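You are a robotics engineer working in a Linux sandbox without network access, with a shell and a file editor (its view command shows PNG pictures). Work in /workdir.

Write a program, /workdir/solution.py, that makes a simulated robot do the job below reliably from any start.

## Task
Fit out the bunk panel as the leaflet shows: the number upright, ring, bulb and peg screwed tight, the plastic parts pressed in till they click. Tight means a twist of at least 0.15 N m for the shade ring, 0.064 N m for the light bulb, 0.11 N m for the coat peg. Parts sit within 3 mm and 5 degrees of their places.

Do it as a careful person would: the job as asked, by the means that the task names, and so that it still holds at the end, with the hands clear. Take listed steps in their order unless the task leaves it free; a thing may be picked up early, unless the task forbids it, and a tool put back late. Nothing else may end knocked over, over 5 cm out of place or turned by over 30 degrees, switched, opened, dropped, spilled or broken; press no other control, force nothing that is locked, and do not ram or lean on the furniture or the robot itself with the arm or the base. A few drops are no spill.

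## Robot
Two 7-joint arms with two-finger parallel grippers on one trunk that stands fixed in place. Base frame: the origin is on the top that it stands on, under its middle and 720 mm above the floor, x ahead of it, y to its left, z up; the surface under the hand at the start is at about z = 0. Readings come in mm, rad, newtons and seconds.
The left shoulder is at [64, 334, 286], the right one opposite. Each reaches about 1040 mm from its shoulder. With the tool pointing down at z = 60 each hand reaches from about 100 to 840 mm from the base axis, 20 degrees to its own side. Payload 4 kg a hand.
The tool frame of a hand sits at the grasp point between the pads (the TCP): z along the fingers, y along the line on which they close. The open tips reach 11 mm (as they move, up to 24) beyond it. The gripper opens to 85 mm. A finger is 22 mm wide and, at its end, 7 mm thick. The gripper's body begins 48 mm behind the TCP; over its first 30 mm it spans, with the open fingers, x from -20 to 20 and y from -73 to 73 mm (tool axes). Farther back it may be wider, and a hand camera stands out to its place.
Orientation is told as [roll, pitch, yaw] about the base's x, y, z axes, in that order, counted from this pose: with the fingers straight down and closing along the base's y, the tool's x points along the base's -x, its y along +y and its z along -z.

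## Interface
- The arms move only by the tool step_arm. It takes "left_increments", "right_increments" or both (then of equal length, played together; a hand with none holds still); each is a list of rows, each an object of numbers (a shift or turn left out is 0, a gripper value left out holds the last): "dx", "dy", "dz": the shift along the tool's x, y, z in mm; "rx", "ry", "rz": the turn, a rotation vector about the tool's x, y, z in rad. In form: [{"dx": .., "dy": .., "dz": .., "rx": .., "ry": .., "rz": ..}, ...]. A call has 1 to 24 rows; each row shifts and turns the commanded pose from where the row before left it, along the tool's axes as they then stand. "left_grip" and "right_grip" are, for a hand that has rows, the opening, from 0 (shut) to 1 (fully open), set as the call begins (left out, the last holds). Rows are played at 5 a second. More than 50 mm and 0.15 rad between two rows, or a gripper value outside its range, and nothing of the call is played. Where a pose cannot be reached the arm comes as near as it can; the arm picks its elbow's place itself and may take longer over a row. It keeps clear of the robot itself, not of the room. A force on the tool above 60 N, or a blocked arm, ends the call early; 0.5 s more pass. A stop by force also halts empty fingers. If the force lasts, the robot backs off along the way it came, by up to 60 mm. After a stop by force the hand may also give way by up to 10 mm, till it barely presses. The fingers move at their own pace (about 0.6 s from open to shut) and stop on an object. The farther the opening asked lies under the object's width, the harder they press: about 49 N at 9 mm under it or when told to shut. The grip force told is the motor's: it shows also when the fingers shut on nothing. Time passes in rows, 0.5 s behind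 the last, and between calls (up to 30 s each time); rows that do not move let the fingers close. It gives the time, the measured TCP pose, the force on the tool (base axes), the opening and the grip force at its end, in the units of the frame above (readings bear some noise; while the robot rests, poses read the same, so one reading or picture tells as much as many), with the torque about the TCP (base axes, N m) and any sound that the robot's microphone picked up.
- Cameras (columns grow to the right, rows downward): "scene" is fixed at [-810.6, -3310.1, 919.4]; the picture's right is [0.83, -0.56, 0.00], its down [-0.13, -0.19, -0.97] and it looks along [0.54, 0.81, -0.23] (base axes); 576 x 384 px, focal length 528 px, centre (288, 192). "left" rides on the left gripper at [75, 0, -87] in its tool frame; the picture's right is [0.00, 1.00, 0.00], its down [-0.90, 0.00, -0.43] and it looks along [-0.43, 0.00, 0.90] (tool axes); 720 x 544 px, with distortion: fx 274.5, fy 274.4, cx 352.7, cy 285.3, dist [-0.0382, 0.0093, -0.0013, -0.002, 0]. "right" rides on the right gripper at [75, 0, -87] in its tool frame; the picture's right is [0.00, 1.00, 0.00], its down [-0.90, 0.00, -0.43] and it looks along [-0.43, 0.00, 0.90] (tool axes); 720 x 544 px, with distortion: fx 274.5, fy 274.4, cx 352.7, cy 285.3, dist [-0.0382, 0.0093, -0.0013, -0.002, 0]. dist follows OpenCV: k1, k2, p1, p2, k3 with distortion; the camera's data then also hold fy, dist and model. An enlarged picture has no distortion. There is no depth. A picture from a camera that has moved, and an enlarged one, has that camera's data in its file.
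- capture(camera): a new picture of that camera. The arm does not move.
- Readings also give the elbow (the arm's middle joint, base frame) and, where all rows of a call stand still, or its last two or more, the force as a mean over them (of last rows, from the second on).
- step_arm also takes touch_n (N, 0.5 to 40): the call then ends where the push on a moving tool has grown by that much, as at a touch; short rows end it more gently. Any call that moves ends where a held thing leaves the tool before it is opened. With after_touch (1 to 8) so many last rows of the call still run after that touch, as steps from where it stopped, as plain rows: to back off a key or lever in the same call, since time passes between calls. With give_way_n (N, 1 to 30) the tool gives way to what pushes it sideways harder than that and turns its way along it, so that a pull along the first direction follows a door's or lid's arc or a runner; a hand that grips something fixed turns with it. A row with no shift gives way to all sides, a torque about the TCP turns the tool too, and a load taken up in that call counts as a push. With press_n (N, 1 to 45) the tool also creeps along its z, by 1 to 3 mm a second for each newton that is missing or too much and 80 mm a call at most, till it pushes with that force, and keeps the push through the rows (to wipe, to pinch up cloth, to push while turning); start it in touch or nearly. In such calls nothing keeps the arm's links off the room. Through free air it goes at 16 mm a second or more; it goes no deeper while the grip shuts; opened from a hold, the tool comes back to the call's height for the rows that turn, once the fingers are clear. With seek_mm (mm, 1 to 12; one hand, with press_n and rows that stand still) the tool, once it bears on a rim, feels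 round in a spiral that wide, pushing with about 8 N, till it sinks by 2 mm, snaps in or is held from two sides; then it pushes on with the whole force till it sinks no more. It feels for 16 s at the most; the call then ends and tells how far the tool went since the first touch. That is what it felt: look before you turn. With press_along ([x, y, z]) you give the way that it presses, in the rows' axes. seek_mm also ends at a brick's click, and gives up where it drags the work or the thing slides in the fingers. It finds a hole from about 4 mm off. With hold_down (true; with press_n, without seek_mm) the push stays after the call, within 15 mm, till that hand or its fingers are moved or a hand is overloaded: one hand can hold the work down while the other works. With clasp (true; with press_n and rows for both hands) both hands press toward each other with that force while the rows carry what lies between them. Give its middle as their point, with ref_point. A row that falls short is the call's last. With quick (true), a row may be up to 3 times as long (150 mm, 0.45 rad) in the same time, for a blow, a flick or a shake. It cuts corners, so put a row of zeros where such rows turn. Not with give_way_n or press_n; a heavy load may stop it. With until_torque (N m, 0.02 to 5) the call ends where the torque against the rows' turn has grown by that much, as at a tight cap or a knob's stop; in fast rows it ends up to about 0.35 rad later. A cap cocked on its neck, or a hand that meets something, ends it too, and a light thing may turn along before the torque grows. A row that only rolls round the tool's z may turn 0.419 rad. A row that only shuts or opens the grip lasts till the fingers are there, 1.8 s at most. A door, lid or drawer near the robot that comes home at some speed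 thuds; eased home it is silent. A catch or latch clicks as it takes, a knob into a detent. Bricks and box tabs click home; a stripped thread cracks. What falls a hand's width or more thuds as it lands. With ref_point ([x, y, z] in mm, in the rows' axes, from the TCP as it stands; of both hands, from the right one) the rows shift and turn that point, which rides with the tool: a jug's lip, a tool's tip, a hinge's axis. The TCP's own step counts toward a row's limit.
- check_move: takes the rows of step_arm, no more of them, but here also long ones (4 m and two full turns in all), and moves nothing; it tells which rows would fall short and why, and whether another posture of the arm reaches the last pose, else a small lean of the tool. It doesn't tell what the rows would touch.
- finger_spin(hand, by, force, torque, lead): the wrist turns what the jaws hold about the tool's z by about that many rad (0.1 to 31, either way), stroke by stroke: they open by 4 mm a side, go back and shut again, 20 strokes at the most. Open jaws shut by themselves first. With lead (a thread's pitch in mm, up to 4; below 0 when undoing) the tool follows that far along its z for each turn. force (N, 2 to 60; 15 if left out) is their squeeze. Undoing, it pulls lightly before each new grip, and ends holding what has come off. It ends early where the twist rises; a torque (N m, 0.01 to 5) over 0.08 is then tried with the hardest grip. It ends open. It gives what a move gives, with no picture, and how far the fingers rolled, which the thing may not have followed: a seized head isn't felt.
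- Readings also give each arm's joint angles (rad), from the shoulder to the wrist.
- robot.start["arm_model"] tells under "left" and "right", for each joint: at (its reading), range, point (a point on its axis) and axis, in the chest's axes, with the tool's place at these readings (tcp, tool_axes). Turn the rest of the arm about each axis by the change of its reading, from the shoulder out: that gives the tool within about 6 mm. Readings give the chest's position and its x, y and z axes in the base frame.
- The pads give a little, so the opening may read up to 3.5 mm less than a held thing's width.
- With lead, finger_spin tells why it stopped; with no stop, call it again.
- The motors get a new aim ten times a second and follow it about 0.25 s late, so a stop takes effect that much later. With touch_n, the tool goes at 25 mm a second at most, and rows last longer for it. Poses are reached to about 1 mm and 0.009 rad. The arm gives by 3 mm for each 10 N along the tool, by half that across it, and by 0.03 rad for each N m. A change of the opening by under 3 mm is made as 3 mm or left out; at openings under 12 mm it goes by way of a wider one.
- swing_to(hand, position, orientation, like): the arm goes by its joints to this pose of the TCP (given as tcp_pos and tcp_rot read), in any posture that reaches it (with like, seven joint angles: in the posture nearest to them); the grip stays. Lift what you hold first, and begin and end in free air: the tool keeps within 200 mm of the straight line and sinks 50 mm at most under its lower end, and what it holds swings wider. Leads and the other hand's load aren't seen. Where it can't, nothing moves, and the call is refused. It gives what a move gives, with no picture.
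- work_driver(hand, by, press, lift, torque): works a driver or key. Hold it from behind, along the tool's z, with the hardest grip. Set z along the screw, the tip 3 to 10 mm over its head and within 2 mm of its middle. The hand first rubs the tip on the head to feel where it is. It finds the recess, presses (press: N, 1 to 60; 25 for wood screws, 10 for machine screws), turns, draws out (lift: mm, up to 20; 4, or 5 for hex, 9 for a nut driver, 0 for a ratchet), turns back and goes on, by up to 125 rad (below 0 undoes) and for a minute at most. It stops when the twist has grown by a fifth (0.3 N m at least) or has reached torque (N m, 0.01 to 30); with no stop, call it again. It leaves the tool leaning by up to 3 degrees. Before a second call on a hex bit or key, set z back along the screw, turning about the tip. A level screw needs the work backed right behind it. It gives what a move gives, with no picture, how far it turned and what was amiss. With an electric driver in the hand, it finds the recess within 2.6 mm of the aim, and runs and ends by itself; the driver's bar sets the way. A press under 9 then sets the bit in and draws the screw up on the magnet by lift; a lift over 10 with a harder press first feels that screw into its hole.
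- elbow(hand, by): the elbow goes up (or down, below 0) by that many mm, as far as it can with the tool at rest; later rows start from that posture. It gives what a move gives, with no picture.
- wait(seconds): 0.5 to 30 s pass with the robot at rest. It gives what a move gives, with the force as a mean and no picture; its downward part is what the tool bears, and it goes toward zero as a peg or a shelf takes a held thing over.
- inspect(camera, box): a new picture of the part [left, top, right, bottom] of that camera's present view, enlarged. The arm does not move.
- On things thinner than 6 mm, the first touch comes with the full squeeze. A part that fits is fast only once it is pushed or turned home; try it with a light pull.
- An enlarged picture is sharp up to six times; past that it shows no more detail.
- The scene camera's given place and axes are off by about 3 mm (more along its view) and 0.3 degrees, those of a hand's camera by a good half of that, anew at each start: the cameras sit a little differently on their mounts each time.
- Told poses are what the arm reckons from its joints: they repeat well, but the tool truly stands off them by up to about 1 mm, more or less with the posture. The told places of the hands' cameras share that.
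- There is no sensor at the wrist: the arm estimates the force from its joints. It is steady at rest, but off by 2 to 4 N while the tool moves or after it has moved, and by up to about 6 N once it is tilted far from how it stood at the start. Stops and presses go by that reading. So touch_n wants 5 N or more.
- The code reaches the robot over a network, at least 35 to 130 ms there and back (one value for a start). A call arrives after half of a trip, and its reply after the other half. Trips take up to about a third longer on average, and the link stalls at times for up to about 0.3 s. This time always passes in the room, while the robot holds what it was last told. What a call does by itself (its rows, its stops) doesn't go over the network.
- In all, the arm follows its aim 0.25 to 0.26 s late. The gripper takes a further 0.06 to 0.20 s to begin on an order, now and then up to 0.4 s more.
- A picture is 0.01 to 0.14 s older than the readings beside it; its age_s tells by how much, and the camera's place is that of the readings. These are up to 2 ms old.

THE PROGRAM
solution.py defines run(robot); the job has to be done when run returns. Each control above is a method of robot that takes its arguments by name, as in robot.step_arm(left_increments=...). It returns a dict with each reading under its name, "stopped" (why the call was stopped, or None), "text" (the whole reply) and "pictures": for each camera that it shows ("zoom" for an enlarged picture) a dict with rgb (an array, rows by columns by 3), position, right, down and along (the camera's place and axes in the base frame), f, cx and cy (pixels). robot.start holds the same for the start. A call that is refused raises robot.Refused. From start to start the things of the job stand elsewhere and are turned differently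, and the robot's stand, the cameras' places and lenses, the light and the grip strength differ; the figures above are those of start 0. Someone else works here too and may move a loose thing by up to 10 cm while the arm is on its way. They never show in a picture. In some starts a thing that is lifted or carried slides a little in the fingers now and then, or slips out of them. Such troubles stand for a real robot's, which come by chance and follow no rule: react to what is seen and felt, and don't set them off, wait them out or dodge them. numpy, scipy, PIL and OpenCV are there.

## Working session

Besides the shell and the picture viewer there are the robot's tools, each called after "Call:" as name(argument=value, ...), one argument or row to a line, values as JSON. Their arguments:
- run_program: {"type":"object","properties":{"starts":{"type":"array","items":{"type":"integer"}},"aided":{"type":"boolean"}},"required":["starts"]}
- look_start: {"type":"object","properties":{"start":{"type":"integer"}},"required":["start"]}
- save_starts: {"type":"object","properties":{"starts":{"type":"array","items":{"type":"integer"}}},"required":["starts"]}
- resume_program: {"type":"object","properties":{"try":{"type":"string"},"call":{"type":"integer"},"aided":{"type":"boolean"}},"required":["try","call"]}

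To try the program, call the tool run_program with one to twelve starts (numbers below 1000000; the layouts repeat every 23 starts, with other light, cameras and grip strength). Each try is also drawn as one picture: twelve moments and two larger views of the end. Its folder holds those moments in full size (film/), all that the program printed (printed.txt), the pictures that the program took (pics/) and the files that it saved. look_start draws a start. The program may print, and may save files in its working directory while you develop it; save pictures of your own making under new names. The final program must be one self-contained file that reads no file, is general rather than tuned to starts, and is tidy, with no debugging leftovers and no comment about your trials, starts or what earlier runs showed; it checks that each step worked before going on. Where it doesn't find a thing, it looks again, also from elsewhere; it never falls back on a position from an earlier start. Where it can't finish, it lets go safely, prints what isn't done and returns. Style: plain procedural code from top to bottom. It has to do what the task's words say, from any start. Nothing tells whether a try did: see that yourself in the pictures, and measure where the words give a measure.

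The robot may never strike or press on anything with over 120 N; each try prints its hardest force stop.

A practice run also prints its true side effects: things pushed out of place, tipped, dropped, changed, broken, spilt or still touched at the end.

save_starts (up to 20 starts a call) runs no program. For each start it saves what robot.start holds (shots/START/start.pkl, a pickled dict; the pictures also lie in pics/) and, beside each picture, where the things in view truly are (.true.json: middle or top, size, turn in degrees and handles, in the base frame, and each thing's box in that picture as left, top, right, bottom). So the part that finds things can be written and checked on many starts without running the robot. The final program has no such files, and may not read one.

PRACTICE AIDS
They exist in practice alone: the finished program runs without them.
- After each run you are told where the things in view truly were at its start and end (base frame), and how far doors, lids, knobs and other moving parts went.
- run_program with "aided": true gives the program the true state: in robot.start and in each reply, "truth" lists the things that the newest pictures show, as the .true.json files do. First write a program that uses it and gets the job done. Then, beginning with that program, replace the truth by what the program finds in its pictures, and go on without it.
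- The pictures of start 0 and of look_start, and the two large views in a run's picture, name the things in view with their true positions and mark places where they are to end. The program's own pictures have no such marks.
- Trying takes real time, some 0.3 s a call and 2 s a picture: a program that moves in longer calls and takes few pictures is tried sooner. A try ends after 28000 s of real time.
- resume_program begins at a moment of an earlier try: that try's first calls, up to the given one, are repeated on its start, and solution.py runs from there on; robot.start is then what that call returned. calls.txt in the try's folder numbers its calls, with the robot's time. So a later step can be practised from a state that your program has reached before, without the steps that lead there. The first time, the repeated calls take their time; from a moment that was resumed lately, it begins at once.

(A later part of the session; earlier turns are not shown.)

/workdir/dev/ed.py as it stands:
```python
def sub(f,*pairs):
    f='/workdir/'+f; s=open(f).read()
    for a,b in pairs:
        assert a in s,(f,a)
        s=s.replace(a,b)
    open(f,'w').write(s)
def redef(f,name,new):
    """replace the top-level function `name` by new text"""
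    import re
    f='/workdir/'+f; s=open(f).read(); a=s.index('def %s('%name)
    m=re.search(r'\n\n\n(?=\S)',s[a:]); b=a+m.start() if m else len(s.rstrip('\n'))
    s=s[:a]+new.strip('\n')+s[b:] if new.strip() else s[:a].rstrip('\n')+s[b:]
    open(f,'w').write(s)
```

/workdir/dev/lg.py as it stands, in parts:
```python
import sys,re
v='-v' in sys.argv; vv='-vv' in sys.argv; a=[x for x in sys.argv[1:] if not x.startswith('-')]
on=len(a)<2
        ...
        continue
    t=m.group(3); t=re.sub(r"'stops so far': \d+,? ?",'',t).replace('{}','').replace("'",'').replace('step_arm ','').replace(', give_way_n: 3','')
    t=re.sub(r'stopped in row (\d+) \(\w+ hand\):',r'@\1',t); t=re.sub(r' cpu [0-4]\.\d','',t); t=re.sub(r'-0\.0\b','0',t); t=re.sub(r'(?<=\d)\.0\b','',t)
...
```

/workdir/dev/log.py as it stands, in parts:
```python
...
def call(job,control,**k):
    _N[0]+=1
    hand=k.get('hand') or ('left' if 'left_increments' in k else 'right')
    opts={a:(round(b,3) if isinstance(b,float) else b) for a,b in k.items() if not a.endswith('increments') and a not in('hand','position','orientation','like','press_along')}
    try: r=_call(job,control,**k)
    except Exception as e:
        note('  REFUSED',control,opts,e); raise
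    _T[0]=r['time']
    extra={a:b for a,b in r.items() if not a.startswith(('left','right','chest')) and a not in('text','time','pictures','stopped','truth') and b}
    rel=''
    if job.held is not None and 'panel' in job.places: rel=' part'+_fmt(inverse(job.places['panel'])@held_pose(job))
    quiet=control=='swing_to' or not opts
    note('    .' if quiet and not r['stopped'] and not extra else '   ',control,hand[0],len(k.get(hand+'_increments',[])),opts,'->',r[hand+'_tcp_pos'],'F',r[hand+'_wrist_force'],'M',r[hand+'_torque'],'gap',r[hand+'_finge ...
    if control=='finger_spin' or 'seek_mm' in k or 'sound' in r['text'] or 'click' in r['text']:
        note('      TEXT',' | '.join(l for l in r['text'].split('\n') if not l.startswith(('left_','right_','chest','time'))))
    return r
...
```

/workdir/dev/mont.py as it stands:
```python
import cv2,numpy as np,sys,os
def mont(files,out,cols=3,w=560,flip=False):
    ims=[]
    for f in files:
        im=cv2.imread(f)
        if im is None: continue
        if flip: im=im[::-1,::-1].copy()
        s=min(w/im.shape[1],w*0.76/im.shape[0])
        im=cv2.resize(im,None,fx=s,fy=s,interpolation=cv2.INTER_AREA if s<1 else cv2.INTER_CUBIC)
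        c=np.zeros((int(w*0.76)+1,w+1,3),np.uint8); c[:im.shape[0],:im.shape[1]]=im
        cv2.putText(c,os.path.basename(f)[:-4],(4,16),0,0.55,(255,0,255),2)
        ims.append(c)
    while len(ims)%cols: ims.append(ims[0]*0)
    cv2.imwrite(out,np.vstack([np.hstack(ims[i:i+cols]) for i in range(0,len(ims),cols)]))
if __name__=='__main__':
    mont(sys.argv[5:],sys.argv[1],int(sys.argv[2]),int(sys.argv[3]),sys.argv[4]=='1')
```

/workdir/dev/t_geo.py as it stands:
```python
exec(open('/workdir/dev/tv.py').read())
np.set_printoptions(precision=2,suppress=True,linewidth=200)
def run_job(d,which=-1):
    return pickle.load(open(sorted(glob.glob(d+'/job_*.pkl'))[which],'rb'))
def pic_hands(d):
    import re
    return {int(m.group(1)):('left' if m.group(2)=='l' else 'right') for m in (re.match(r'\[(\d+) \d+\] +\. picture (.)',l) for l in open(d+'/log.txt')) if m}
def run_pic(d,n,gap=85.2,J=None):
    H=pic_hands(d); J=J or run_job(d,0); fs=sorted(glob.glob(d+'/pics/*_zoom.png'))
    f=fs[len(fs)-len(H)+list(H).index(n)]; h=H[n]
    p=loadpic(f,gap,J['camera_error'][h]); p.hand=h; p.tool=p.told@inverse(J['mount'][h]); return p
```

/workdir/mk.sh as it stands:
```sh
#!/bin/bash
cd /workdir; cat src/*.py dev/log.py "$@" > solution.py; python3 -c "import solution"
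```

View /workdir/v/m.png

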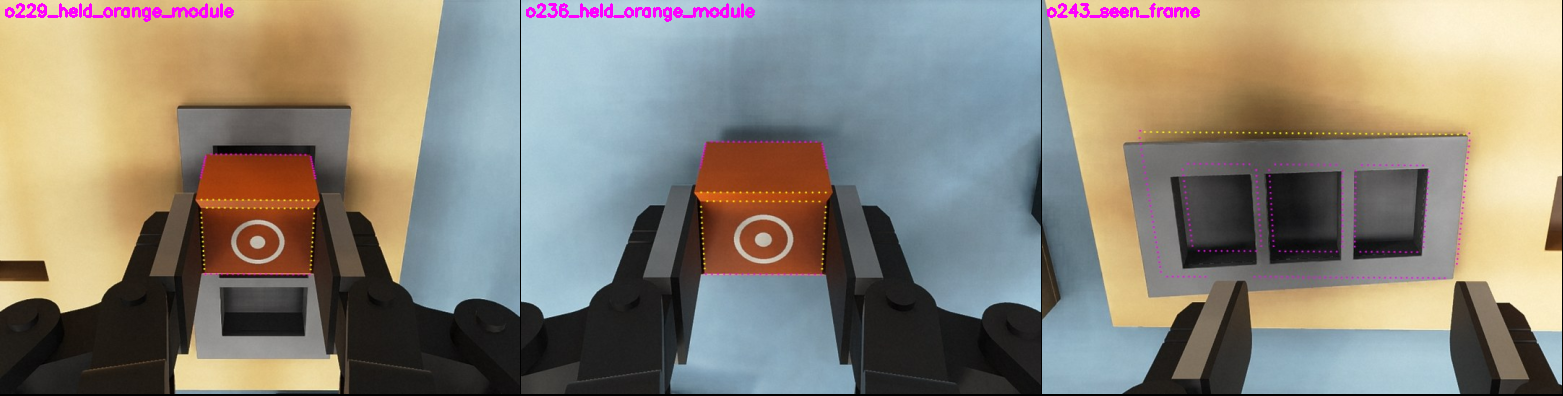

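```bash
cd /workdir; for s in 46 47 49 51 53 54 56 57; do echo "== $s"; python3 dev/lg.py 021_start$s -vv | awk '/seated frame/{c++} c>=1 && /===== blue/{exit} c>=1' | grep -E "touch_n: 7|seen_again frame|press_n: (15|30|45|12|10)|seated" | sed -E 's/ M \[[^]]*\]//; s/-> \[[^,]*,[^,]*,/z/' | cut -c1-150; done
```

```text
== 46
197  seated frame 0.91 (-0.2 -0.7 1.6 | -0.5 -0.2 -0.1)
245   r 5 {touch_n: 7} z61.3] F [0.2,2.3,0.6] gap 32 44.7 part(42.5 47.8 17.4 | 0.1 0.2 0.1) {head pan,tilt: [-0.286,1.098]}
257  seen_again frame True a0.86 (388.2 -281.8 10.7 | -0.1 0.4 88.7) -> (388.4 -280.8 11.2 | -0.1 0.3 88.8)
272  seen_again frame True a0.88 (460 -540 0 | 0 0 0) -> (459.4 -540.6 -0.3 | 0.1 -0.1 -0.5)
282   r 9 {touch_n: 7} z48.6] F [0.2,-0.9,1.6] gap 4.4 41.3 part(71.9 48.2 11.5 | 0.3 0.4 -0.2) @9 touch {head pan,tilt: [-0.286,1.098]}
283   r 6 {press_n: 15} z47.9] F [-2,-1.7,15.3] gap 4.4 41.5 part(72 48.4 10.7 | 0.3 0.1 -0.2) {head pan,tilt: [-0.286,1.098]}
284   r 6 {press_n: 30} z47.1] F [-2.7,-0.9,31.2] gap 4.4 41.5 part(72.2 48.3 10 | 0.2 0.2 -0.2) {head pan,tilt: [-0.286,1.098],heard: snap}
291  seated frame 0.88 (0.1 0.3 0.2 | 0.2 0 0)
304   r 8 {touch_n: 7} z65.3] F [0.4,-0.5,-1.6] gap 32 44.9 part(42.7 47.8 21.8 | -0.1 -0.2 0.1) @5 touch {head pan,tilt: [-0.286,1.098]}
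305   r 6 {press_n: 15} z62.8] F [-3.2,-1.3,15.6] gap 32 44.7 part(42.7 47.9 19.3 | -0.1 -0.3 0.1) {head pan,tilt: [-0.286,1.098]}
306   r 6 {press_n: 30} z57.5] F [-4.4,-2.5,30.8] gap 32 44.3 part(42.7 47.8 14 | 0.2 0.1 0) {head pan,tilt: [-0.286,1.098],heard: snap}
313  seated orange module 0.87 (-0.3 0 0.9 | 0.1 -0.2 -0.1)
== 47
273  seated frame 0.91 (0.3 -0.1 1.5 | 0 0 0.1)
306   r 5 {touch_n: 7} z68.8] F [-1.4,0.7,0.7] gap 32 46.8 part(43.3 48.2 24.1 | 0.3 0.1 -0.2) @5 touch {head pan,tilt: [0.4,1.187]}
313   r 9 {touch_n: 7} z51.9] F [0.2,-1.5,1.4] gap 0 37.1 @8 touch {head pan,tilt: [0.4,1.187]}
314   r 6 {press_n: 15} z51.5] F [0.1,-3.1,13.5] gap 0 37.2 {head pan,tilt: [0.4,1.187]}
315   r 6 {press_n: 30} z50.4] F [-0.7,-4.2,28.2] gap 0 37.2 {head pan,tilt: [0.4,1.187],heard: snap}
323   r 9 {touch_n: 7} z77.5] F [0.2,-0.8,0.3] gap 0 30.5 @8 touch {head pan,tilt: [0.4,1.187]}
324   r 6 {press_n: 15} z73.3] F [-1,-4.1,14.7] gap 0 37.1 {head pan,tilt: [0.4,1.187]}
325   r 6 {press_n: 30} z71.5] F [-0.9,-2.7,28.9] gap 0 36.7 {head pan,tilt: [0.4,1.187]}
326   r 6 {press_n: 45} z67.8] F [-1.6,-3,43.9] gap 0 37 {head pan,tilt: [0.4,1.187],heard: snap}
327   r 4 {press_n: 30} z67.8] F [1.3,3.9,29] gap 0 37 {head pan,tilt: [0.4,1.187]}
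334  seated orange module 0.88 (0.4 -0.1 1.1 | -0.2 -0.1 -0.1)
== 49
197  seated frame 0.89 (0.2 0.5 1.5 | 0.4 0 -0.1)
232   r 5 {touch_n: 7} z61.1] F [-0.3,1.7,1.8] gap 32.1 44.9 part(42.5 48 17.5 | -0.2 0 179.9)
243  seen_again frame False a0.53 (343.6 128.5 10.6 | 0 0.3 90.3) -> (343.6 128.5 10.6 | 0 0.3 90.3)
390  seen_again frame False a0.36 (117.7 -170.9 -1 | -0.1 0.1 -135) -> (117.7 -170.9 -1 | -0.1 0.1 -135)
== 51
181  seated frame 0.91 (0 -0.2 1.7 | -0.3 -0.5 0)
215   l 5 {touch_n: 7} z67.3] F [-2.4,1.1,1.6] gap 31.8 45.1 part(43.1 47.6 24.3 | 0.1 -0.2 179.9) @5 touch
221   l 9 {touch_n: 7} z52.3] F [-1.3,1.7,2.3] gap 0 35.3 @7 touch
222   l 6 {press_n: 15} z51.9] F [-2.5,1.8,15.2] gap 0 35.1
223   l 6 {press_n: 30} z50.3] F [-5.8,2.6,29.2] gap 0 35 {heard: snap}
230   l 9 {touch_n: 7} z78] F [-2.5,0.5,1.6] gap 0 28.4 @8 touch
231   l 6 {press_n: 15} z73.7] F [-3.8,4,13.8] gap 0 29
232   l 6 {press_n: 30} z71.7] F [-4.5,2.8,28.1] gap 0 29.1
233   l 6 {press_n: 45} z67.8] F [-4.3,1.4,45.1] gap 0 34.9 {heard: snap}
234   l 4 {press_n: 30} z67.9] F [-0.8,-0.6,28.2] gap 0 35.2
240  seated orange module 0.91 (-0.1 -0.1 0.6 | -0.3 0.1 0)
== 53
217  seated frame 0.88 (0 0.1 1.5 | 0.5 0 -0.1)
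251   l 5 {touch_n: 7} z67.6] F [0.5,-2.2,-2.5] gap 32 57.7 part(43.2 47.8 23.6 | -0.2 0 -179.9) @5 touch {head pan,tilt: [0.342,1.185]}
257   l 9 {touch_n: 7} z52.6] F [-0.1,-1.8,0.8] gap 0 48.2 @7 touch {head pan,tilt: [0.342,1.185]}
258   l 6 {press_n: 15} z52.1] F [-0.7,-0.3,14.7] gap 0 47.7 {head pan,tilt: [0.342,1.185]}
259   l 6 {press_n: 30} z50.8] F [-3.2,-1.3,29.8] gap 0 48 {head pan,tilt: [0.342,1.185],heard: snap}
267   l 9 {touch_n: 7} z76.9] F [3.1,-4,1] gap 0 39 @8 touch {head pan,tilt: [0.342,1.185]}
268   l 6 {press_n: 15} z73.7] F [0,0.7,14.2] gap 0 47.2 {head pan,tilt: [0.342,1.185]}
269   l 6 {press_n: 30} z68.3] F [-1.3,0,25.6] gap 0 47.9 {head pan,tilt: [0.342,1.185],heard: snap}
276  seated orange module 0.90 (-0.3 -0.2 0.7 | -0.3 0.2 -0.3)
== 54
200  seated frame 0.87 (0.1 -0.1 1.7 | -0.3 -0.1 -0.1)
234   l 6 {touch_n: 7} z60] F [0.9,-1,1.6] gap 32 58.9 part(43.4 48.3 16.7 | 0.2 0.1 -0.1) {head pan,tilt: [0.023,1.152]}
245  seen_again frame True a0.89 (341.2 30.5 10.2 | 0.1 0.4 90.4) -> (340.8 30.2 11.3 | 0 0.1 90.4)
257   l 8 {touch_n: 7} z45.6] F [-0.2,-0.3,2.7] gap 4.5 55 part(72.3 48.2 11.2 | -0.2 -0.2 -0.2) @8 touch {head pan,tilt: [0.023,1.152]}
258   l 6 {press_n: 15} z45.5] F [-1.5,2,14.4] gap 4.5 55.7 part(72.3 48.5 11.1 | -0.1 -0.2 -0.1) {head pan,tilt: [0.023,1.152]}
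259   l 6 {press_n: 30} z44.8] F [-1.4,0.4,27] gap 4.5 55.3 part(72.3 48.8 10.3 | 0.3 -0.6 -0.1) {head pan,tilt: [0.023,1.152]}
268   l 9 {touch_n: 7} z52.2] F [-0.1,-1.2,2.3] gap 0 48.3 @7 touch {head pan,tilt: [0.023,1.152]}
269   l 6 {press_n: 15} z51.6] F [-2.9,0.2,14.9] gap 0 49 {head pan,tilt: [0.023,1.152]}
270   l 6 {press_n: 30} z51] F [-2.3,0.2,28.2] gap 0 48.6 {head pan,tilt: [0.023,1.152]}
271   l 6 {press_n: 45} z50.4] F [-1.5,0.5,43.4] gap 0 48.9 {head pan,tilt: [0.023,1.152],heard: snap}
272   l 4 {press_n: 30} z50.5] F [0.8,-2.2,30.3] gap 0 48.9 {head pan,tilt: [0.023,1.152]}
278  seated frame 0.88 (0.5 -0.2 0.4 | -0.8 -0.7 0)
292   l 8 {touch_n: 7} z67.9] F [0.9,-0.1,1.8] gap 32 58.9 part(43.1 47.7 25.8 | -0.1 0.2 0) @4 touch {head pan,tilt: [0.023,1.152]}
293   l 6 {press_n: 12} z64.7] F [-0.6,2.2,11.1] gap 32 58.9 part(43.1 48.3 22.6 | 0.2 0.2 0.1) {head pan,tilt: [0.023,1.152]}
295   l 6 {press_n: 15} z62.1] F [-0.6,3.2,14.4] gap 32 58.9 part(43 48.1 20 | 0.2 0.2 0.1) {head pan,tilt: [0.023,1.152]}
296   l 6 {press_n: 30} z56.3] F [-0.4,2.5,26] gap 32 58.8 part(42.9 48 14.2 | 0.1 0.1 0.3) {head pan,tilt: [0.023,1.152],heard: snap}
303  seated orange module 0.93 (0.1 0.1 0.7 | 0.1 0.2 0.1)
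== 56
222  seated frame 0.87 (0.3 0.4 1.5 | 0.4 0.2 0.1)
255   r 5 {touch_n: 7} z67.9] F [-0.5,0.1,1.5] gap 31.9 50.6 part(42.6 48.3 24.8 | 0 0.2 0.1) @5 touch
256   r 6 {press_n: 12} z64.1] F [-0.6,-0.2,8.3] gap 31.9 50.7 part(42.5 48.5 21 | 0 0.1 0)
263   r 9 {touch_n: 7} z52] F [1,-0.9,0.7] gap 0 40.2 @7 touch
264   r 6 {press_n: 15} z51.5] F [-0.4,-0.1,15.7] gap 0 40.9
265   r 6 {press_n: 30} z50.8] F [-1.9,-2.4,29.5] gap 0 40.8
266   r 6 {press_n: 45} z50.1] F [-1.7,-1.6,44.4] gap 0 40.7 {heard: snap}
267   r 4 {press_n: 30} z50.3] F [1,-1,28.3] gap 0 41
275   r 9 {touch_n: 7} z74.1] F [0.3,-0.7,1.5] gap 0 33.5 @8 touch
276   r 6 {press_n: 15} z73.3] F [-0.9,-0.1,15.1] gap 0 33.1
277   r 6 {press_n: 30} z72.2] F [-1.8,-1.4,28.6] gap 0 40.6
278   r 6 {press_n: 45} z67.7] F [0.4,0.2,1.5] gap 0 40.9 @3 the force on the tool passed its limit at 60 N (the readings are from {heard: snap,stops 
279   r 4 {press_n: 30} z67.5] F [-3.6,-0.5,29.1] gap 0 41.3 {stops so far: 1,the hardest at 60 N}
285  seated orange module 0.89 (-0.6 -0.1 0.9 | -0.9 0.2 0)
== 57
176  seated frame 0.88 (0.1 -0.5 1.6 | -0.5 -0.2 -0.1)
213   r 5 {touch_n: 7} z67] F [0.8,-0.2,0.5] gap 31.9 49.5 part(41.9 48.1 23.1 | 0 -0.6 179.6) @5 touch
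218   r 9 {touch_n: 7} z52.7] F [-0.7,-1.6,0.3] gap 0 40 @7 touch
219   r 6 {press_n: 15} z52.2] F [-2,-3.4,14.2] gap 0 40.6
220   r 6 {press_n: 30} z51] F [-3,-3.4,29.8] gap 0 39.8 {heard: snap}
228   r 9 {touch_n: 7} z74.4] F [0.2,0.6,-0.5] gap 0 32.4 @9 touch
229   r 6 {press_n: 15} z73.1] F [-0.7,-3.2,14.7] gap 0 32.4
230   r 6 {press_n: 30} z68.4] F [-2.1,-2.4,27.4] gap 0 40.1 {heard: snap}
237  seated orange module 0.82 (0.1 -0.1 1.2 | -0.2 0.7 -0.2)Traceback (most recent call last):
  File "/workdir/dev/lg.py", line 26, in <module>
    print(m.group(1),m.group(2)+'s' if '=====' in t else '',re.sub(' +',' ',t).replace(', ',',')[:240])
    ~~~~~^^^^^^^^^^^^^^^^^^^^^^^^^^^^^^^^^^^^^^^^^^^^^^^^^^^^^^^^^^^^^^^^^^^^^^^^^^^^^^^^^^^^^^^^^^^^^^
BrokenPipeError: [Errno 32] Broken pipe
Traceback (most recent call last):
  File "/workdir/dev/lg.py", line 26, in <module>
    print(m.group(1),m.group(2)+'s' if '=====' in t else '',re.sub(' +',' ',t).replace(', ',',')[:240])
    ~~~~~^^^^^^^^^^^^^^^^^^^^^^^^^^^^^^^^^^^^^^^^^^^^^^^^^^^^^^^^^^^^^^^^^^^^^^^^^^^^^^^^^^^^^^^^^^^^^^
BrokenPipeError: [Errno 32] Broken pipe
Traceback (most recent call last):
  File "/workdir/dev/lg.py", line 26, in <module>
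    print(m.group(1),m.group(2)+'s' if '=====' in t else '',re.sub(' +',' ',t).replace(', ',',')[:240])
    ~~~~~^^^^^^^^^^^^^^^^^^^^^^^^^^^^^^^^^^^^^^^^^^^^^^^^^^^^^^^^^^^^^^^^^^^^^^^^^^^^^^^^^^^^^^^^^^^^^^
BrokenPipeError: [Errno 32] Broken pipe
Traceback (most recent call last):
  File "/workdir/dev/lg.py", line 26, in <module>
    print(m.group(1),m.group(2)+'s' if '=====' in t else '',re.sub(' +',' ',t).replace(', ',',')[:240])
    ~~~~~^^^^^^^^^^^^^^^^^^^^^^^^^^^^^^^^^^^^^^^^^^^^^^^^^^^^^^^^^^^^^^^^^^^^^^^^^^^^^^^^^^^^^^^^^^^^^^
BrokenPipeError: [Errno 32] Broken pipe
Traceback (most recent call last):
  File "/workdir/dev/lg.py", line 26, in <module>
    print(m.group(1),m.group(2)+'s' if '=====' in t else '',re.sub(' +',' ',t).replace(', ',',')[:240])
    ~~~~~^^^^^^^^^^^^^^^^^^^^^^^^^^^^^^^^^^^^^^^^^^^^^^^^^^^^^^^^^^^^^^^^^^^^^^^^^^^^^^^^^^^^^^^^^^^^^^
BrokenPipeError: [Errno 32] Broken pipe
Traceback (most recent call last):
  File "/workdir/dev/lg.py", line 26, in <module>
    print(m.group(1),m.group(2)+'s' if '=====' in t else '',re.sub(' +',' ',t).replace(', ',',')[:240])
    ~~~~~^^^^^^^^^^^^^^^^^^^^^^^^^^^^^^^^^^^^^^^^^^^^^^^^^^^^^^^^^^^^^^^^^^^^^^^^^^^^^^^^^^^^^^^^^^^^^^
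BrokenPipeError: [Errno 32] Broken pipe
```

```bash
cd /workdir; python3 - <<'EOF'
exec(open('/workdir/dev/ed.py').read())
sub('dev/lg.py',("import sys,re\n","import sys,re,signal\nsignal.signal(signal.SIGPIPE,signal.SIG_DFL)\n"),("    t=m.group(3);","    t=re.sub(r\"'head pan, tilt': \\[[^\\]]*\\],? ?\",'',m.group(3));"))
sub('dev/log.py',("not a.startswith(('left','right','chest'))","not a.startswith(('left','right','chest','head'))"))
EOF
echo 55; python3 dev/lg.py 021_start55 shade | head -16 | cut -c1-170; echo 51;  python3 dev/lg.py 021_start51 blue -vv | head -42 | tail -32| sed -E 's/ M \[[^]]*\]//' | cut -c1-170; ls runs/021_start55/*seated_shade*
```

```text
55
69 169s ===== shade
73  seen_again shade True a0.95 (533.3 -269.5 0.6 | 0 0 -28.7)
73  approach shade right cost 3.1 open 74 lean 0/0 base panel from (533.3 -269.5 0.6 | 0 0 -28.7) to (346.9 298.3 30.9 | -0.1 0 17.8)
77  low_way 27 poses z 58 39 39 39 39 63 62 62 102
81  held shade a0.85 (0.8 0.4 -4.1 | 0.1 -0.2 0.8)
82  base panel a0.78 change (1.5 0.2 -0.3 | 0 0 0)
82  base panel a0.78 change (0.1 0 -0.6 | 0 0 0)
84  held shade a0.89 (0.3 0 -0.2 | 0 0.1 0.5)
85  base panel a0.77 change (-0.5 0 0.3 | 0 0 -0.1)
85  base panel a0.79 change (0.2 0 -0.3 | 0 0 0)
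87   r 13 {touch_n: 7} F [0.2,3.7,1.2] gap 56.3 48.1 part(-99.9 46.1 34.8 | 0.6 0.1 104.8) @12 touch 
94  base panel a0.72 change (-0.3 -0.1 0.4 | 0.1 -0.1 0)
94  base panel a0.68 change (0.2 0.1 -0.7 | 0.1 -0.1 0)
94  seated shade 0.92 (0.3 1.2 3 | 0.5 0.2 -1.5)
94  seat_part TROUBLE the shade does not sit in its place
94  PRINT Trying again: the shade does not sit in its place.
51
248   . swing_to l 0 -> [434.9,201.9,222] F [-2.5,1.3,1.1] gap 0 28.8
249   . swing_to l 0 -> [116.7,-88.1,90.4] F [-1.4,1.4,0.4] gap 0 28.9
250   . l 1 -> [115.7,-87.2,89.8] F [-1,1.1,0.8] gap 0 28.9
251  seen_again blue module True a0.86 (115.2 -81.7 12.1 | 56.2 89.8 156.7) -> (116.5 -82.6 12.4 | 106.6 89.9 -153.1)
251  approach blue module left cost 2.5 open 48 lean 15/15 base None from (116.5 -82.6 12.4 | 106.6 89.9 -153.1) to (220 -15 12 | -90 90 0)
252   l 1 {left_grip: 0.565} -> [117.3,-87.1,85.3] F [-3,1.9,0.6] gap 47.6 0
253   l 12 {touch_n: 9} -> [115,-70.7,27.7] F [-1.1,3,1] gap 47.6 0.1
254   l 3 {left_grip: 0.235} -> [114.3,-71.7,28.1] F [-3.2,1.6,1.1] gap 31.8 44.6
255   . l 5 -> [115,-71.6,62.5] F [-3.8,0,-0.3] gap 31.8 44.3 part(298.2 -220.7 45.3 | -127.5 89.7 63.1)
255  low_way 8 poses z 62 62 62 42 42 42 42 40
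256   . l 6 -> [220,-3.6,39.1] F [-2.9,1.1,1.6] gap 31.8 44.8 part(230 -117.8 22.4 | -100.8 89.4 79.3)
257   . l 1 -> [219.7,-4,40.2] F [-3.2,1.7,1.7] gap 31.8 45 part(230.3 -118.1 23.4 | -52.8 89.7 127.8)
258  held blue module a0.85 (-0.1 0.2 0.1 | -0.1 -0.1 0.1)
259   . l 2 -> [219.4,-3.7,33.4] F [-3.5,1.9,1.6] gap 31.8 45 part(230 -118.8 16.6 | -33.7 89.9 146.4)
260   l 3 {touch_n: 6} -> [219.8,-4.7,28.2] F [-2.3,0.3,3] gap 31.8 44.7 part(231 -118.2 11.4 | -97.7 89.5 82.2)
261   l 3 {left_grip: 0.586} -> [220.1,-4.7,27.2] F [-2.1,-0.4,1.4] gap 49.7 0.1
262   . l 5 -> [219.6,-20.8,89.9] F [-3.1,0.8,0.1] gap 49.7 0
262 665s ===== blue module
262  plan_staging blue module right cost 4.3 open 48 lean 30/60 base None from (220 -15 12 | -90 90 0) to (220 0 0 | 0 0 150)
263   . swing_to l 0 -> [433.2,263.7,215.8] F [-3.2,1.1,0.1] gap 49.7 0
264   . swing_to l 0 -> [300,565,330.6] F [-1.2,2.3,1.8] gap 49.7 0.1
265   . l 1 -> [300.4,564.8,329.2] F [-0.8,1.4,0.7] gap 49.7 0
266   . swing_to r 0 -> [443.1,-255.7,221.1] F [1,-2.7,1.8] gap 49.7 0.2
267   . swing_to r 0 -> [219.5,41.8,82.9] F [0.7,-2.8,1.3] gap 49.7 0.2
268   . r 1 -> [220.8,40.9,85.3] F [-1.2,-2.4,0.6] gap 49.7 0
269  seen_again blue module True a0.93 (220 -15 12 | -90 90 0) -> (219.8 -15.6 12 | 35.1 90 125.4)
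269  approach blue module right cost 4.3 open 48 lean 30/60 base None from (219.8 -15.6 12 | 35.1 90 125.4) to (220 0 0 | 0 0 150)
270   r 1 {right_grip: 0.565} -> [218.7,38.7,79.1] F [0.5,-2.7,0.6] gap 49.7 0
271   r 12 {touch_n: 9} -> [220.4,8.6,26.7] F [1.5,-2.2,-0.7] gap 49.7 0.1
272   r 3 {right_grip: 0.235} -> [220.3,8.7,26.8] F [1.8,-1.8,-0.2] gap 31.8 44.8
273   . r 5 -> [220.6,8.7,63.2] F [-0.8,-2,1.5] gap 31.8 44.9 part(230.9 -118.2 47.3 | -70.5 89.7 110)
273  low_way 22 poses z 63 63 49 51 52 68 68 68 50 47 42
runs/021_start55/o093_seated_shade.jpg
```

```bash
cd /workdir; python3 dev/lg.py 021_start55 84 94 -vv | sed -E 's/ M \[[^]]*\]//' | cut -c1-170; echo 51;  python3 dev/lg.py 021_start51 273 284 -vv | sed -E 's/ M \[[^]]*\]//' | cut -c1-170 | head -20; for s in 46 47 48 49 50 51 52 53 54 56 57; do python3 dev/lg.py 021_start$s shade ring -v | grep -E "held shade|touch_n: 7|seated|press_n: 15" | sed -E 's/ M \[[^]]*\]//; s/-> \[[^,]*,[^,]*,/z/' | cut -c1-110 | tail -5; done; python3 dev/mont.py v/m.png 3 520 0 runs/021_start55/o081_held* runs/021_start55/o084_held* runs/021_start55/o093_seated*
```

```text
84  held shade a0.89 (0.3 0 -0.2 | 0 0.1 0.5)
85  base panel a0.77 change (-0.5 0 0.3 | 0 0 -0.1)
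85  base panel a0.79 change (0.2 0 -0.3 | 0 0 0)
86   r 2 -> [348.1,296.4,78.8] F [-0.9,0.1,0.6] gap 56.3 48.5 part(-98.1 47 60.4 | 0.2 0.1 104.7) 
87   r 13 {touch_n: 7} -> [347.1,298,53.1] F [0.2,3.7,1.2] gap 56.3 48.1 part(-99.9 46.1 34.8 | 0.6 0.1 104.8) @12 touch 
88   r 6 {press_n: 15} -> [347.1,298,53] F [-1.3,0.2,13.6] gap 56.3 48.8 part(-99.9 46.1 34.7 | 0.5 0 104.8) 
89   r 4 {press_n: 9} -> [347.1,298,53] F [-0.1,2.7,8.3] gap 56.3 49 part(-100 46.1 34.7 | 0.6 -0.1 104.8) 
90   r 4 {press_n: 3} -> [347,298.1,53] F [0.7,3.4,3.3] gap 56.3 48.2 part(-100 46 34.7 | 0.4 -0.1 104.8) 
91   r 3 {right_grip: 0.78} -> [347.1,298.1,53] F [0.1,0.5,0.5] gap 66.6 0 
92   r 5 -> [347,296.7,116.3] F [-0.7,-0.9,-2.4] gap 66.6 0 
51
273   . r 5 -> [220.6,8.7,63.2] F [-0.8,-2,1.5] gap 31.8 44.9 part(230.9 -118.2 47.3 | -70.5 89.7 110)
273  low_way 22 poses z 63 63 49 51 52 68 68 68 50 47 42
274   . r 24 -> [231.1,-5.3,48.1] F [-1.5,-1.4,-1] gap 31.8 45.1 part(212.2 -110.5 20.1 | -10.6 15 -132.5)
275   . r 6 -> [232.5,-7.2,36.2] F [-2.6,-0.8,-0.6] gap 31.8 44.4 part(215.4 -118.8 10.9 | -0.7 -0.1 -119.6)
276   . r 1 -> [233.1,-6.2,35.9] F [-2,-1.9,-1] gap 31.8 45.4 part(214.8 -118.2 10.5 | -0.1 0.3 -119.4)
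277  held blue module a0.89 (1.3 0.9 1.1 | 0.4 0.2 0.6)
278   . r 2 -> [233.8,-8.8,30.8] F [-1.4,-1.7,0] gap 31.8 45.1 part(215.5 -118.1 6 | 0.1 0.3 -120)
279   r 4 {touch_n: 6} -> [234.2,-9.4,24.9] F [-1.3,-2.7,0.9] gap 31.8 45 part(215.9 -117.7 0.1 | -0.3 0.1 -120) @4 touch
280   r 3 {right_grip: 0.586} -> [234.2,-9.4,24.8] F [-1.3,-2.3,0.2] gap 49.7 0.1
281   . r 5 -> [282.7,-38.4,57.6] F [-1,-1.4,0.6] gap 49.7 0
281 702s ===== blue module
281  low_way None
281  travel TROUBLE no clear way for the right arm
281  travel TROUBLE no clear way for the right arm
281  approach TROUBLE no clear way for the right arm
281  PRINT Trying again: no clear way for the right arm.
281  low_way None
281  travel TROUBLE no clear way for the right arm
281  travel TROUBLE no clear way for the right arm
281  find_again TROUBLE no clear way for the right arm
86  held shade a0.82 (-0.1 -0.2 -0.3 | 0 0.1 0.4)
89   r 14 {touch_n: 7} F [0.3,1.8,1.6] gap 57.7 44.1 part(-98.2 45.9 33.4 | 0.2 0.2 150) @14 touch 
90   r 6 {press_n: 15} F [-1.3,0.8,14.4] gap 57.7 44.2 part(-98.2 46 33.3 | 0 0.1 149.9) 
96  seated shade 0.89 (-0.1 -0.1 0.9 | -0.3 -0.3 -1.3)
88  held shade a0.92 (-0.8 -0.6 -0.3 | 0.1 0 0.6)
101  held shade a0.91 (0.4 -0.1 0.4 | -0.1 0 0)
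104   l 13 {touch_n: 7} F [1.7,-0.3,1.3] gap 56.9 40 part(-97.8 46 32.9 | -0.1 0 -75.3) @13 touch 
105   l 6 {press_n: 15} F [-0.2,1.9,17.1] gap 56.9 40.6 part(-97.9 46 32.8 | -0.1 0 -75.3) 
111  seated shade 0.93 (0.3 -0.1 0.7 | 0 0 -0.2)
98  held shade a0.89 (-0.8 -0.1 -0.6 | -0.1 0.1 0.5)
101   r 14 {touch_n: 7} F [-0.5,0,1.3] gap 57.9 51.1 part(-98 46.3 33.1 | -0.1 -0.1 120) @14 touch 
102   r 6 {press_n: 15} F [-0.5,-1.9,14.3] gap 57.9 51.2 part(-97.9 46.4 33.1 | -0.3 -0.5 120.1) 
108  seated shade 0.90 (-0.1 0.2 0.8 | 0 -0.2 -1.1)
92  held shade a0.87 (0.5 0.1 0.3 | -0.2 0.2 -0.1)
95   r 13 {touch_n: 7} F [0.6,1.1,7.6] gap 58.1 44.6 part(-99.8 45.7 33.6 | 0.1 0 134.7)
96   r 6 {press_n: 15} F [-0.4,-2.2,15.2] gap 58.1 44.8 part(-100 45.8 33.3 | 0.2 -0.3 134.7)
102  seated shade 0.92 (0 -0.1 0.8 | 0.2 -0.2 -1.2)
79  held shade a0.84 (0.1 0.2 -0.2 | 0 0 -0.8)
82   r 13 {touch_n: 7} F [-1.3,-1.5,-1.9] gap 58.2 43 part(-98 46 32.8 | 0 -0.1 60.1) @13 touch
83   r 6 {press_n: 15} F [-1.9,-3.5,13.6] gap 58.2 43 part(-98 46.3 32.7 | 0.1 -0.3 60.2)
90  seated shade 0.89 (0 -0.1 0.6 | 0.1 -0.3 1.3)
89  held shade a0.80 (-0.3 -1 -0.5 | 0 0.1 0.2)
92   l 13 {touch_n: 7} F [-2.9,-0.2,0] gap 56.7 37.5 part(-98.7 45.7 32.8 | -0.1 0 150.1) @13 touch
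93   l 6 {press_n: 15} F [-6.1,-0.1,15.7] gap 56.7 37.4 part(-98.7 45.7 32.7 | -0.1 0 150.2)
99  seated shade 0.90 (0.2 0.3 0.6 | -0.4 0 0.9)
81  held shade a0.88 (0.5 -1.1 -1.2 | 0.1 0 0.5)
84   r 13 {touch_n: 7} F [-2.3,0.1,-0.8] gap 58.3 43.4 part(-98 45.8 33 | 0 0.1 164.8) @13 touch 
85   r 6 {press_n: 15} F [-4.1,-1.9,14.4] gap 58.3 43.8 part(-98 45.8 32.8 | 0.3 0.4 164.9) 
92  seated shade 0.92 (0.4 0.1 1.4 | 0.2 -0.3 -1.8)
78  held shade a0.86 (1 0.7 -0.2 | -0.2 0 0)
81   r 13 {touch_n: 7} F [1.2,1.3,5.7] gap 58.4 58.3 part(-100 45.8 33.4 | 0.1 -0.4 149.7) 
82   r 6 {press_n: 15} F [-1.8,-3.3,15.4] gap 58.4 57.9 part(-100.1 45.9 33.3 | 0 -0.6 149.8) 
89  seated shade 0.92 (-0.1 0 0.7 | 0 -0.1 0.3)
78  held shade a0.84 (0.3 0.1 0.1 | 0 0.3 0.2)
81   l 13 {touch_n: 7} F [1.5,-0.1,0.9] gap 58.5 58.7 part(-98.3 46 32.4 | -0.1 0.3 75.2) @13 touch 
82   l 6 {press_n: 15} F [0.7,0.8,13.8] gap 58.5 58.5 part(-98.2 46.2 32.3 | 0 0 75.2) 
88  seated shade 0.90 (0.2 -0.1 0.7 | 0.2 -0.3 0.4)
106  held shade a0.81 (0.4 0.5 -0.1 | 0 0.1 0.8)
109   r 13 {touch_n: 7} F [1.1,0.6,1.1] gap 57.2 47.7 part(-97.9 47 35.1 | -0.2 0.1 164.7) @12 touch
110   r 6 {press_n: 15} F [0.3,-2.6,15.1] gap 56.8 47.3 part(-98.1 47.6 32.6 | -0.3 0 164.8)
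116  seated shade 0.87 (0.3 0.1 1 | -0.1 -0.2 -0.5)
79  held shade a0.79 (0.4 0.7 -0.5 | -0.2 0.3 -0.3)
82   r 13 {touch_n: 7} F [-1.4,1.5,2.1] gap 58.1 50.1 part(-99.8 46.3 32.9 | 0.3 0.2 60) @13 touch
83   r 6 {press_n: 15} F [-3.6,-3.2,14.2] gap 58.1 50 part(-99.9 46.2 32.6 | 0.3 0 60)
89  seated shade 0.88 (0.4 -0.2 0.3 | 0.2 -0.1 1.7)
```

View /workdir/v/m.png

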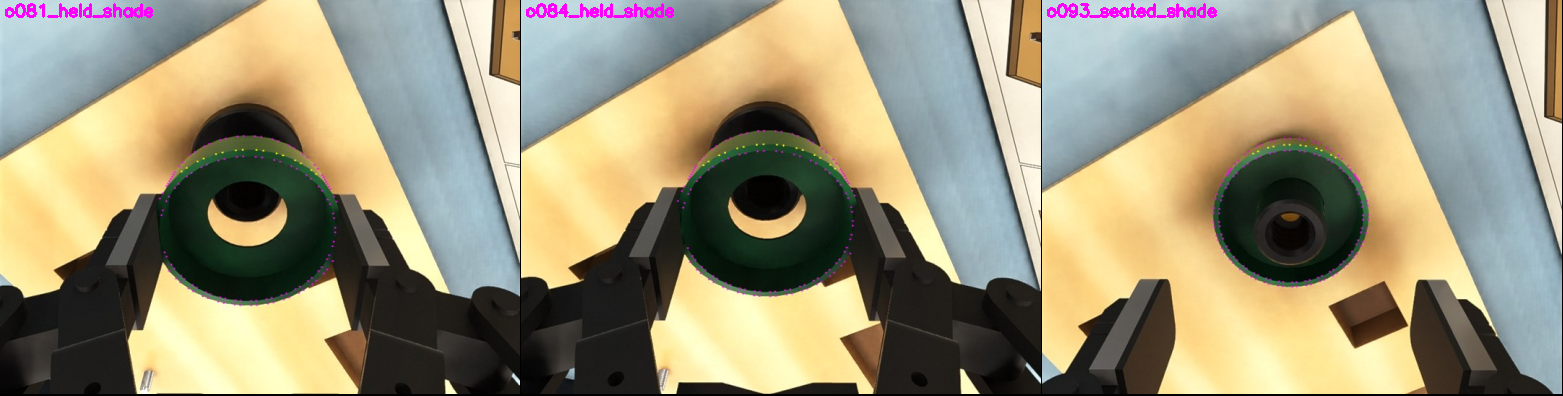

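```bash
cd /workdir; cat dev/tv.py; cat dev/t_plan.py; cat dev/t_low.py | head -40; tail -3 runs/021_start51/calls.txt | cut -c1-400; python3 dev/lg.py 021_start52 orange -vv | sed -E 's/ M \[[^]]*\]//' | cut -c1-150 | awk '!s[$0]++' | grep -v "=====\|PRINT" | head -24;  python3 dev/lg.py 021_start53 -vv | grep -B6 -A3 "PRINT Trying" | sed -E 's/ M \[[^]]*\]//' | cut -c1-150
```

```text
"""offline helpers"""
import sys,json,glob,pickle,os,time
src=''.join(open(f).read() for f in sorted(glob.glob('/workdir/src/*.py')))
exec(src)
MOUNT=np.eye(4); MOUNT[:3]=np.column_stack([[0,1,0],[-0.9026,0,-0.4305],[-0.4305,0,0.9026],[74.8,0,-87.6]])
def loadpic(f,gap=85.2,err=np.eye(4)):
    f=f[:-4] if f.endswith('.png') else f
    d=json.load(open(f+'.json')); rgb=cv2.imread(f+'.png')[:,:,::-1].astype(np.float32)
    if 'dist' in d:
        K=np.array([[d['f'],0,d['cx']-.5],[0,d['fy'],d['cy']-.5],[0,0,1]]); rgb=cv2.undistort(rgb,K,np.array(d['dist']))
    told=camera_pose(d)
    return SimpleNamespace(rgb=rgb,f=d['f'],told=told,centre=np.array([d['cx'],d['cy']])-.5,pose=told@err,tool=told@inverse(MOUNT),gripper=gripper_solids(gap),colours=None)
def overlay(pic,items,s=1,grip=False,others=()):
    im=cv2.resize(pic.rgb[:,:,::-1].astype(np.uint8),None,fx=s,fy=s,interpolation=cv2.INTER_CUBIC)
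    for m,T in items:
        P,n,w=visible_edges(m,T,pic,others)
        for p,ww in zip(project(pic,apply(T,P)),w):
            cv2.circle(im,tuple((((p+.5)*s-.5)*8).round().astype(int).tolist()),6,(255,0,255) if ww==1 else (0,255,255),-1,cv2.LINE_AA,3)
    if grip:
        for b in pic.gripper:
            cv2.polylines(im,[cv2.convexHull((project(pic,apply(pic.tool,b.points))*s).astype(np.int32))],True,(0,255,0),1)
    return im
def grid(ims,cols,out='/workdir/v/a.png',w=None):
    if w: ims=[cv2.resize(i,(w,int(w*i.shape[0]/i.shape[1])),interpolation=cv2.INTER_AREA) for i in ims]
    H=max(i.shape[0] for i in ims);W=max(i.shape[1] for i in ims)
    ims=[np.pad(i,((0,H-i.shape[0]),(0,W-i.shape[1]),(0,0))) for i in ims]
    while len(ims)%cols: ims.append(ims[0]*0)
    cv2.imwrite(out,np.vstack([np.hstack(ims[i:i+cols]) for i in range(0,len(ims),cols)]))
def P(x,y,yaw,z=0): return shift(x,y,z)@turn(Z,np.radians(yaw))
def fmt(T):
    e=Rotation.from_matrix(T[:3,:3]).as_euler('xyz',degrees=True); return '(%.1f %.1f %.1f | %.1f %.1f %.1f)'%(*T[:3,3],*e)
TRUE={}
for s in range(23):
    TRUE[s]={}
    for c in ['scene','left','right']:
        for t in json.load(open(f'/workdir/shots/{s}/pics/000_{c}.true.json'))['things']: TRUE[s][t['name']]=t
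NAMES={'panel':'bunk panel','leaflet':'leaflet','block':'slotted block','stand':'bulb stand','holder':'lamp holder','shade':'lamp shade','ring':'shade ring','bulb':'light bulb','frame':'module frame','orange module':'touch switch module','blue module':'wide port module','black module':'slim port module','cover':'cover plate','peg':'coat peg','tile':'bed number tile','ledge':'phone ledge'}
def survey_sets():
    out={}
    for d in sorted(glob.glob('/workdir/runs/00[78]_start*')):
        s=int(d.split('start')[1]); out[s]=sorted(glob.glob(d+'/pics/*_zoom.png'))
    return out
exec(open('/workdir/dev/tv.py').read())
sets=survey_sets()
def mkjob(s):
    st=pickle.load(open(f'/workdir/shots/{s%23}/start.pkl','rb'))
    job=SimpleNamespace(robot=None,readings=dict(st),arms=st['arm_model'],chest=np.array(st['chest position']),mount={h:MOUNT for h in HANDS},held=None,camera_error={h:np.eye(4) for h in HANDS})
    return job
if __name__=='__main__':
  for s in map(int,sys.argv[1:]):
    job=mkjob(s); job.places=pickle.load(open(f'/tmp/found{s}.pkl','rb'))
    pics=[loadpic(f) for f in sets[s]]
    for p in pics: p.colours=colour_masks(p)
    job.spots=free_spots(pics)
    ok=[locate(job,k,pics) for k in IN_BLOCK]
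    out=[]; t0=time.time()
    for k in SEATS:
        t1=time.time(); o=k[:6]+':'
        if k in MODULES and s%2: job.places[k]=job.places[k]@END_FOR_END
        if k=='shade': job.places[k]=shift(*job.places[k][:2,3])
        for it in range(4):
            pl=plan_fitting(job,k,job.places[k])
            if pl: o+=pl.hand[0].upper()+'%.0f'%pl.cost; break
            pl=plan_staging(job,k,job.places[k])
            if pl is None: o+='FAIL'; break
            g=base_pose(job,pl.base)@pl.seat
            o+='%s%.0f/%.0f%s>'%(pl.hand[0],np.degrees(lean_of(job.places[k]@pl.grip)),np.degrees(lean_of(g@pl.grip)),'' if tilt(g)<.1 else '!')
            job.places[k]=g
        job.places[k]=job.places['panel']@SEATS[k].poses[0]
        if time.time()-t1>3: o+='(%.0fs)'%(time.time()-t1)
        out.append(o)
    print(s,len(job.spots),all(ok),'%.0fs'%(time.time()-t0),' '.join(out),flush=True)
exec(open('/workdir/dev/t_geo.py').read())
J=pickle.load(open('/workdir/runs/013_start3/job_170_orange_module.pkl','rb')); job=SimpleNamespace(**J)
st=pickle.load(open('/workdir/shots/3/start.pkl','rb')); job.readings=dict(st)
def put(hand,T,gap):
    job.readings[hand+'_tcp_pos']=T[:3,3]; job.readings[hand+'_tcp_rot']=Rotation.from_matrix((T@DOWN)[:3,:3]).as_euler('xyz'); job.readings[hand+'_joint angles']=posture(job,hand,T); job.readings[hand+'_finger_gap']=gap
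for name in list(SEATS)[5:]:
  for it in range(3):
    pose=job.places[name]; plan=plan_fitting(job,name,pose) or plan_staging(job,name,pose)
    job.held=SimpleNamespace(name=name,hand=plan.hand,grip=plan.grip); job.places.pop(name)
    put(plan.hand,shift(z=35)@pose@plan.grip,plan.width)
    g=base_pose(job,plan.base)@plan.seat; t=time.time()
    p=low_way(job,plan.hand,shift(z=SEATS[name].entry+8 if plan.base=='panel' else 12)@g@plan.grip,carried_spheres(job,plan.hand),14)
    print(name,plan.hand,plan.base,'%.1fs'%(time.time()-t),p and (len(p),' '.join('%.0f,%.0f,%.0f'%tuple(q[:3,3]) for q in p[::len(p)//6+1])))
    job.places[name]=g; job.held=None
    if plan.base=='panel': break
280 700.0 s step_arm
281 701.5 s step_arm
282 704.2 s step_arm
220   swing_to r 0 -> [231.8,-300.4,142.6] F [-1.7,1.5,-2.1] gap 12.7 0 
221   r 1 -> [232.7,-299.5,142.6] F [-1.9,-0.1,-3.3] gap 12.7 0.1 
222  seen_again orange module True a0.97 (211.7 -310.1 12.5 | -4.7 90 157) -> (211.7 -309.6 12.7 | -19.6 89.9 142.1)
222  look_from_aside orange module True (211.7 -309.6 12.7 | -19.6 89.9 142.1)
222  plan_staging orange module left cost 4 open 48 lean 15/15 base None from (211.7 -309.6 12.7 | -19.6 89.9 142.1) to (280 -405 12 | 90 90 0)
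223   swing_to r 0 -> [299.5,-565.3,330] F [-1,1.2,-2.2] gap 12.7 0 
224   r 1 -> [300.8,-563.8,329.7] F [-2.5,1.1,-2.9] gap 12.7 0.1 
224  low_way None
224  travel TROUBLE no clear way for the left arm
224  approach TROUBLE no clear way for the left arm
225   swing_to r 0 -> [225.7,-346.5,222.2] F [-0.8,-0.9,-3.8] gap 12.7 0 
226   r 1 -> [225.4,-347.5,223.2] F [-1.6,-0.4,-3.5] gap 12.7 0.1 
227  find_again orange module(183.2 -300.4 12.7 | -165.1 90 176.7)
228   r 6 -> [222.2,-336.3,140.8] F [-3.7,1.3,-2.3] gap 12.7 0.1 
229  seen_again orange module True a0.97 (183.2 -300.4 12.7 | -165.1 90 176.7) -> (183.2 -300.1 12.7 | -169.2 90 172.5)
229  look_from_aside orange module True (211.7 -309.5 12.7 | -10.8 -90 -7.5)
229  plan_staging orange module left cost 4 open 48 lean 15/15 base None from (211.7 -309.5 12.7 | -10.8 -90 -7.5) to (280 -405 12 | 90 -90 0)
230   swing_to r 0 -> [300,-564.9,329.7] F [-0.7,2.6,-4.9] gap 12.7 0.2 
231   r 1 -> [299.8,-565,329.7] F [0,2.1,-2.5] gap 12.7 0 
231  low_way None
231  travel TROUBLE no clear way for the left arm
231  approach TROUBLE no clear way for the left arm
232   swing_to r 0 -> [225.6,-346.7,222.5] F [-2.2,-1,-1.5] gap 12.7 0 
233   r 1 -> [225.6,-346.5,222.8] F [-2.5,-1.1,-5] gap 12.7 0 
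137   r 5 -> [128.8,140,69] F [1.3,-0.9,-0.4] gap 43.2 18.7 part(130.6 -173.4 41.5 | -0.1 71 -179.9) 
137  low_way None
137  low_way None
137  travel TROUBLE no clear way for the right arm
137  line_up TROUBLE no clear way for the right arm
137  set_down TROUBLE no clear way for the right arm
137  PRINT Trying again: no clear way for the right arm.
138   r 5 -> [128.5,139.8,109.3] F [-1,-0.1,-0.8] gap 43.2 18.5 part(130.9 -173.7 81.8 | -0.1 71 -179.9) 
138  low_way 4 poses z 109 109 109 63
139   r 3 -> [129.2,139.5,63.1] F [1.1,0,0.1] gap 43.2 19 part(131.1 -173 35.6 | -0.1 71 -179.9) 
--
302   r 5 -> [229.2,-0.6,63.5] F [0.5,-0.3,-1.4] gap 32 57.6 part(211.7 -90.2 47.5 | -98 -89.7 10.3) 
302  low_way None
302  low_way None
302  travel TROUBLE no clear way for the right arm
302  line_up TROUBLE no clear way for the right arm
302  set_down TROUBLE no clear way for the right arm
302  PRINT Trying again: no clear way for the right arm.
303   r 5 -> [228.9,-0.3,104.2] F [2.8,0.8,0.4] gap 32 58 part(211.6 -90.4 88.1 | -79 -89.7 -8.7) 
303  low_way 4 poses z 104 104 104 58
304   r 3 -> [229.3,-0.8,57.7] F [0.2,1.7,0.1] gap 32 57.6 part(211.9 -90.1 41.7 | 114.4 -89.9 157.9) 
```

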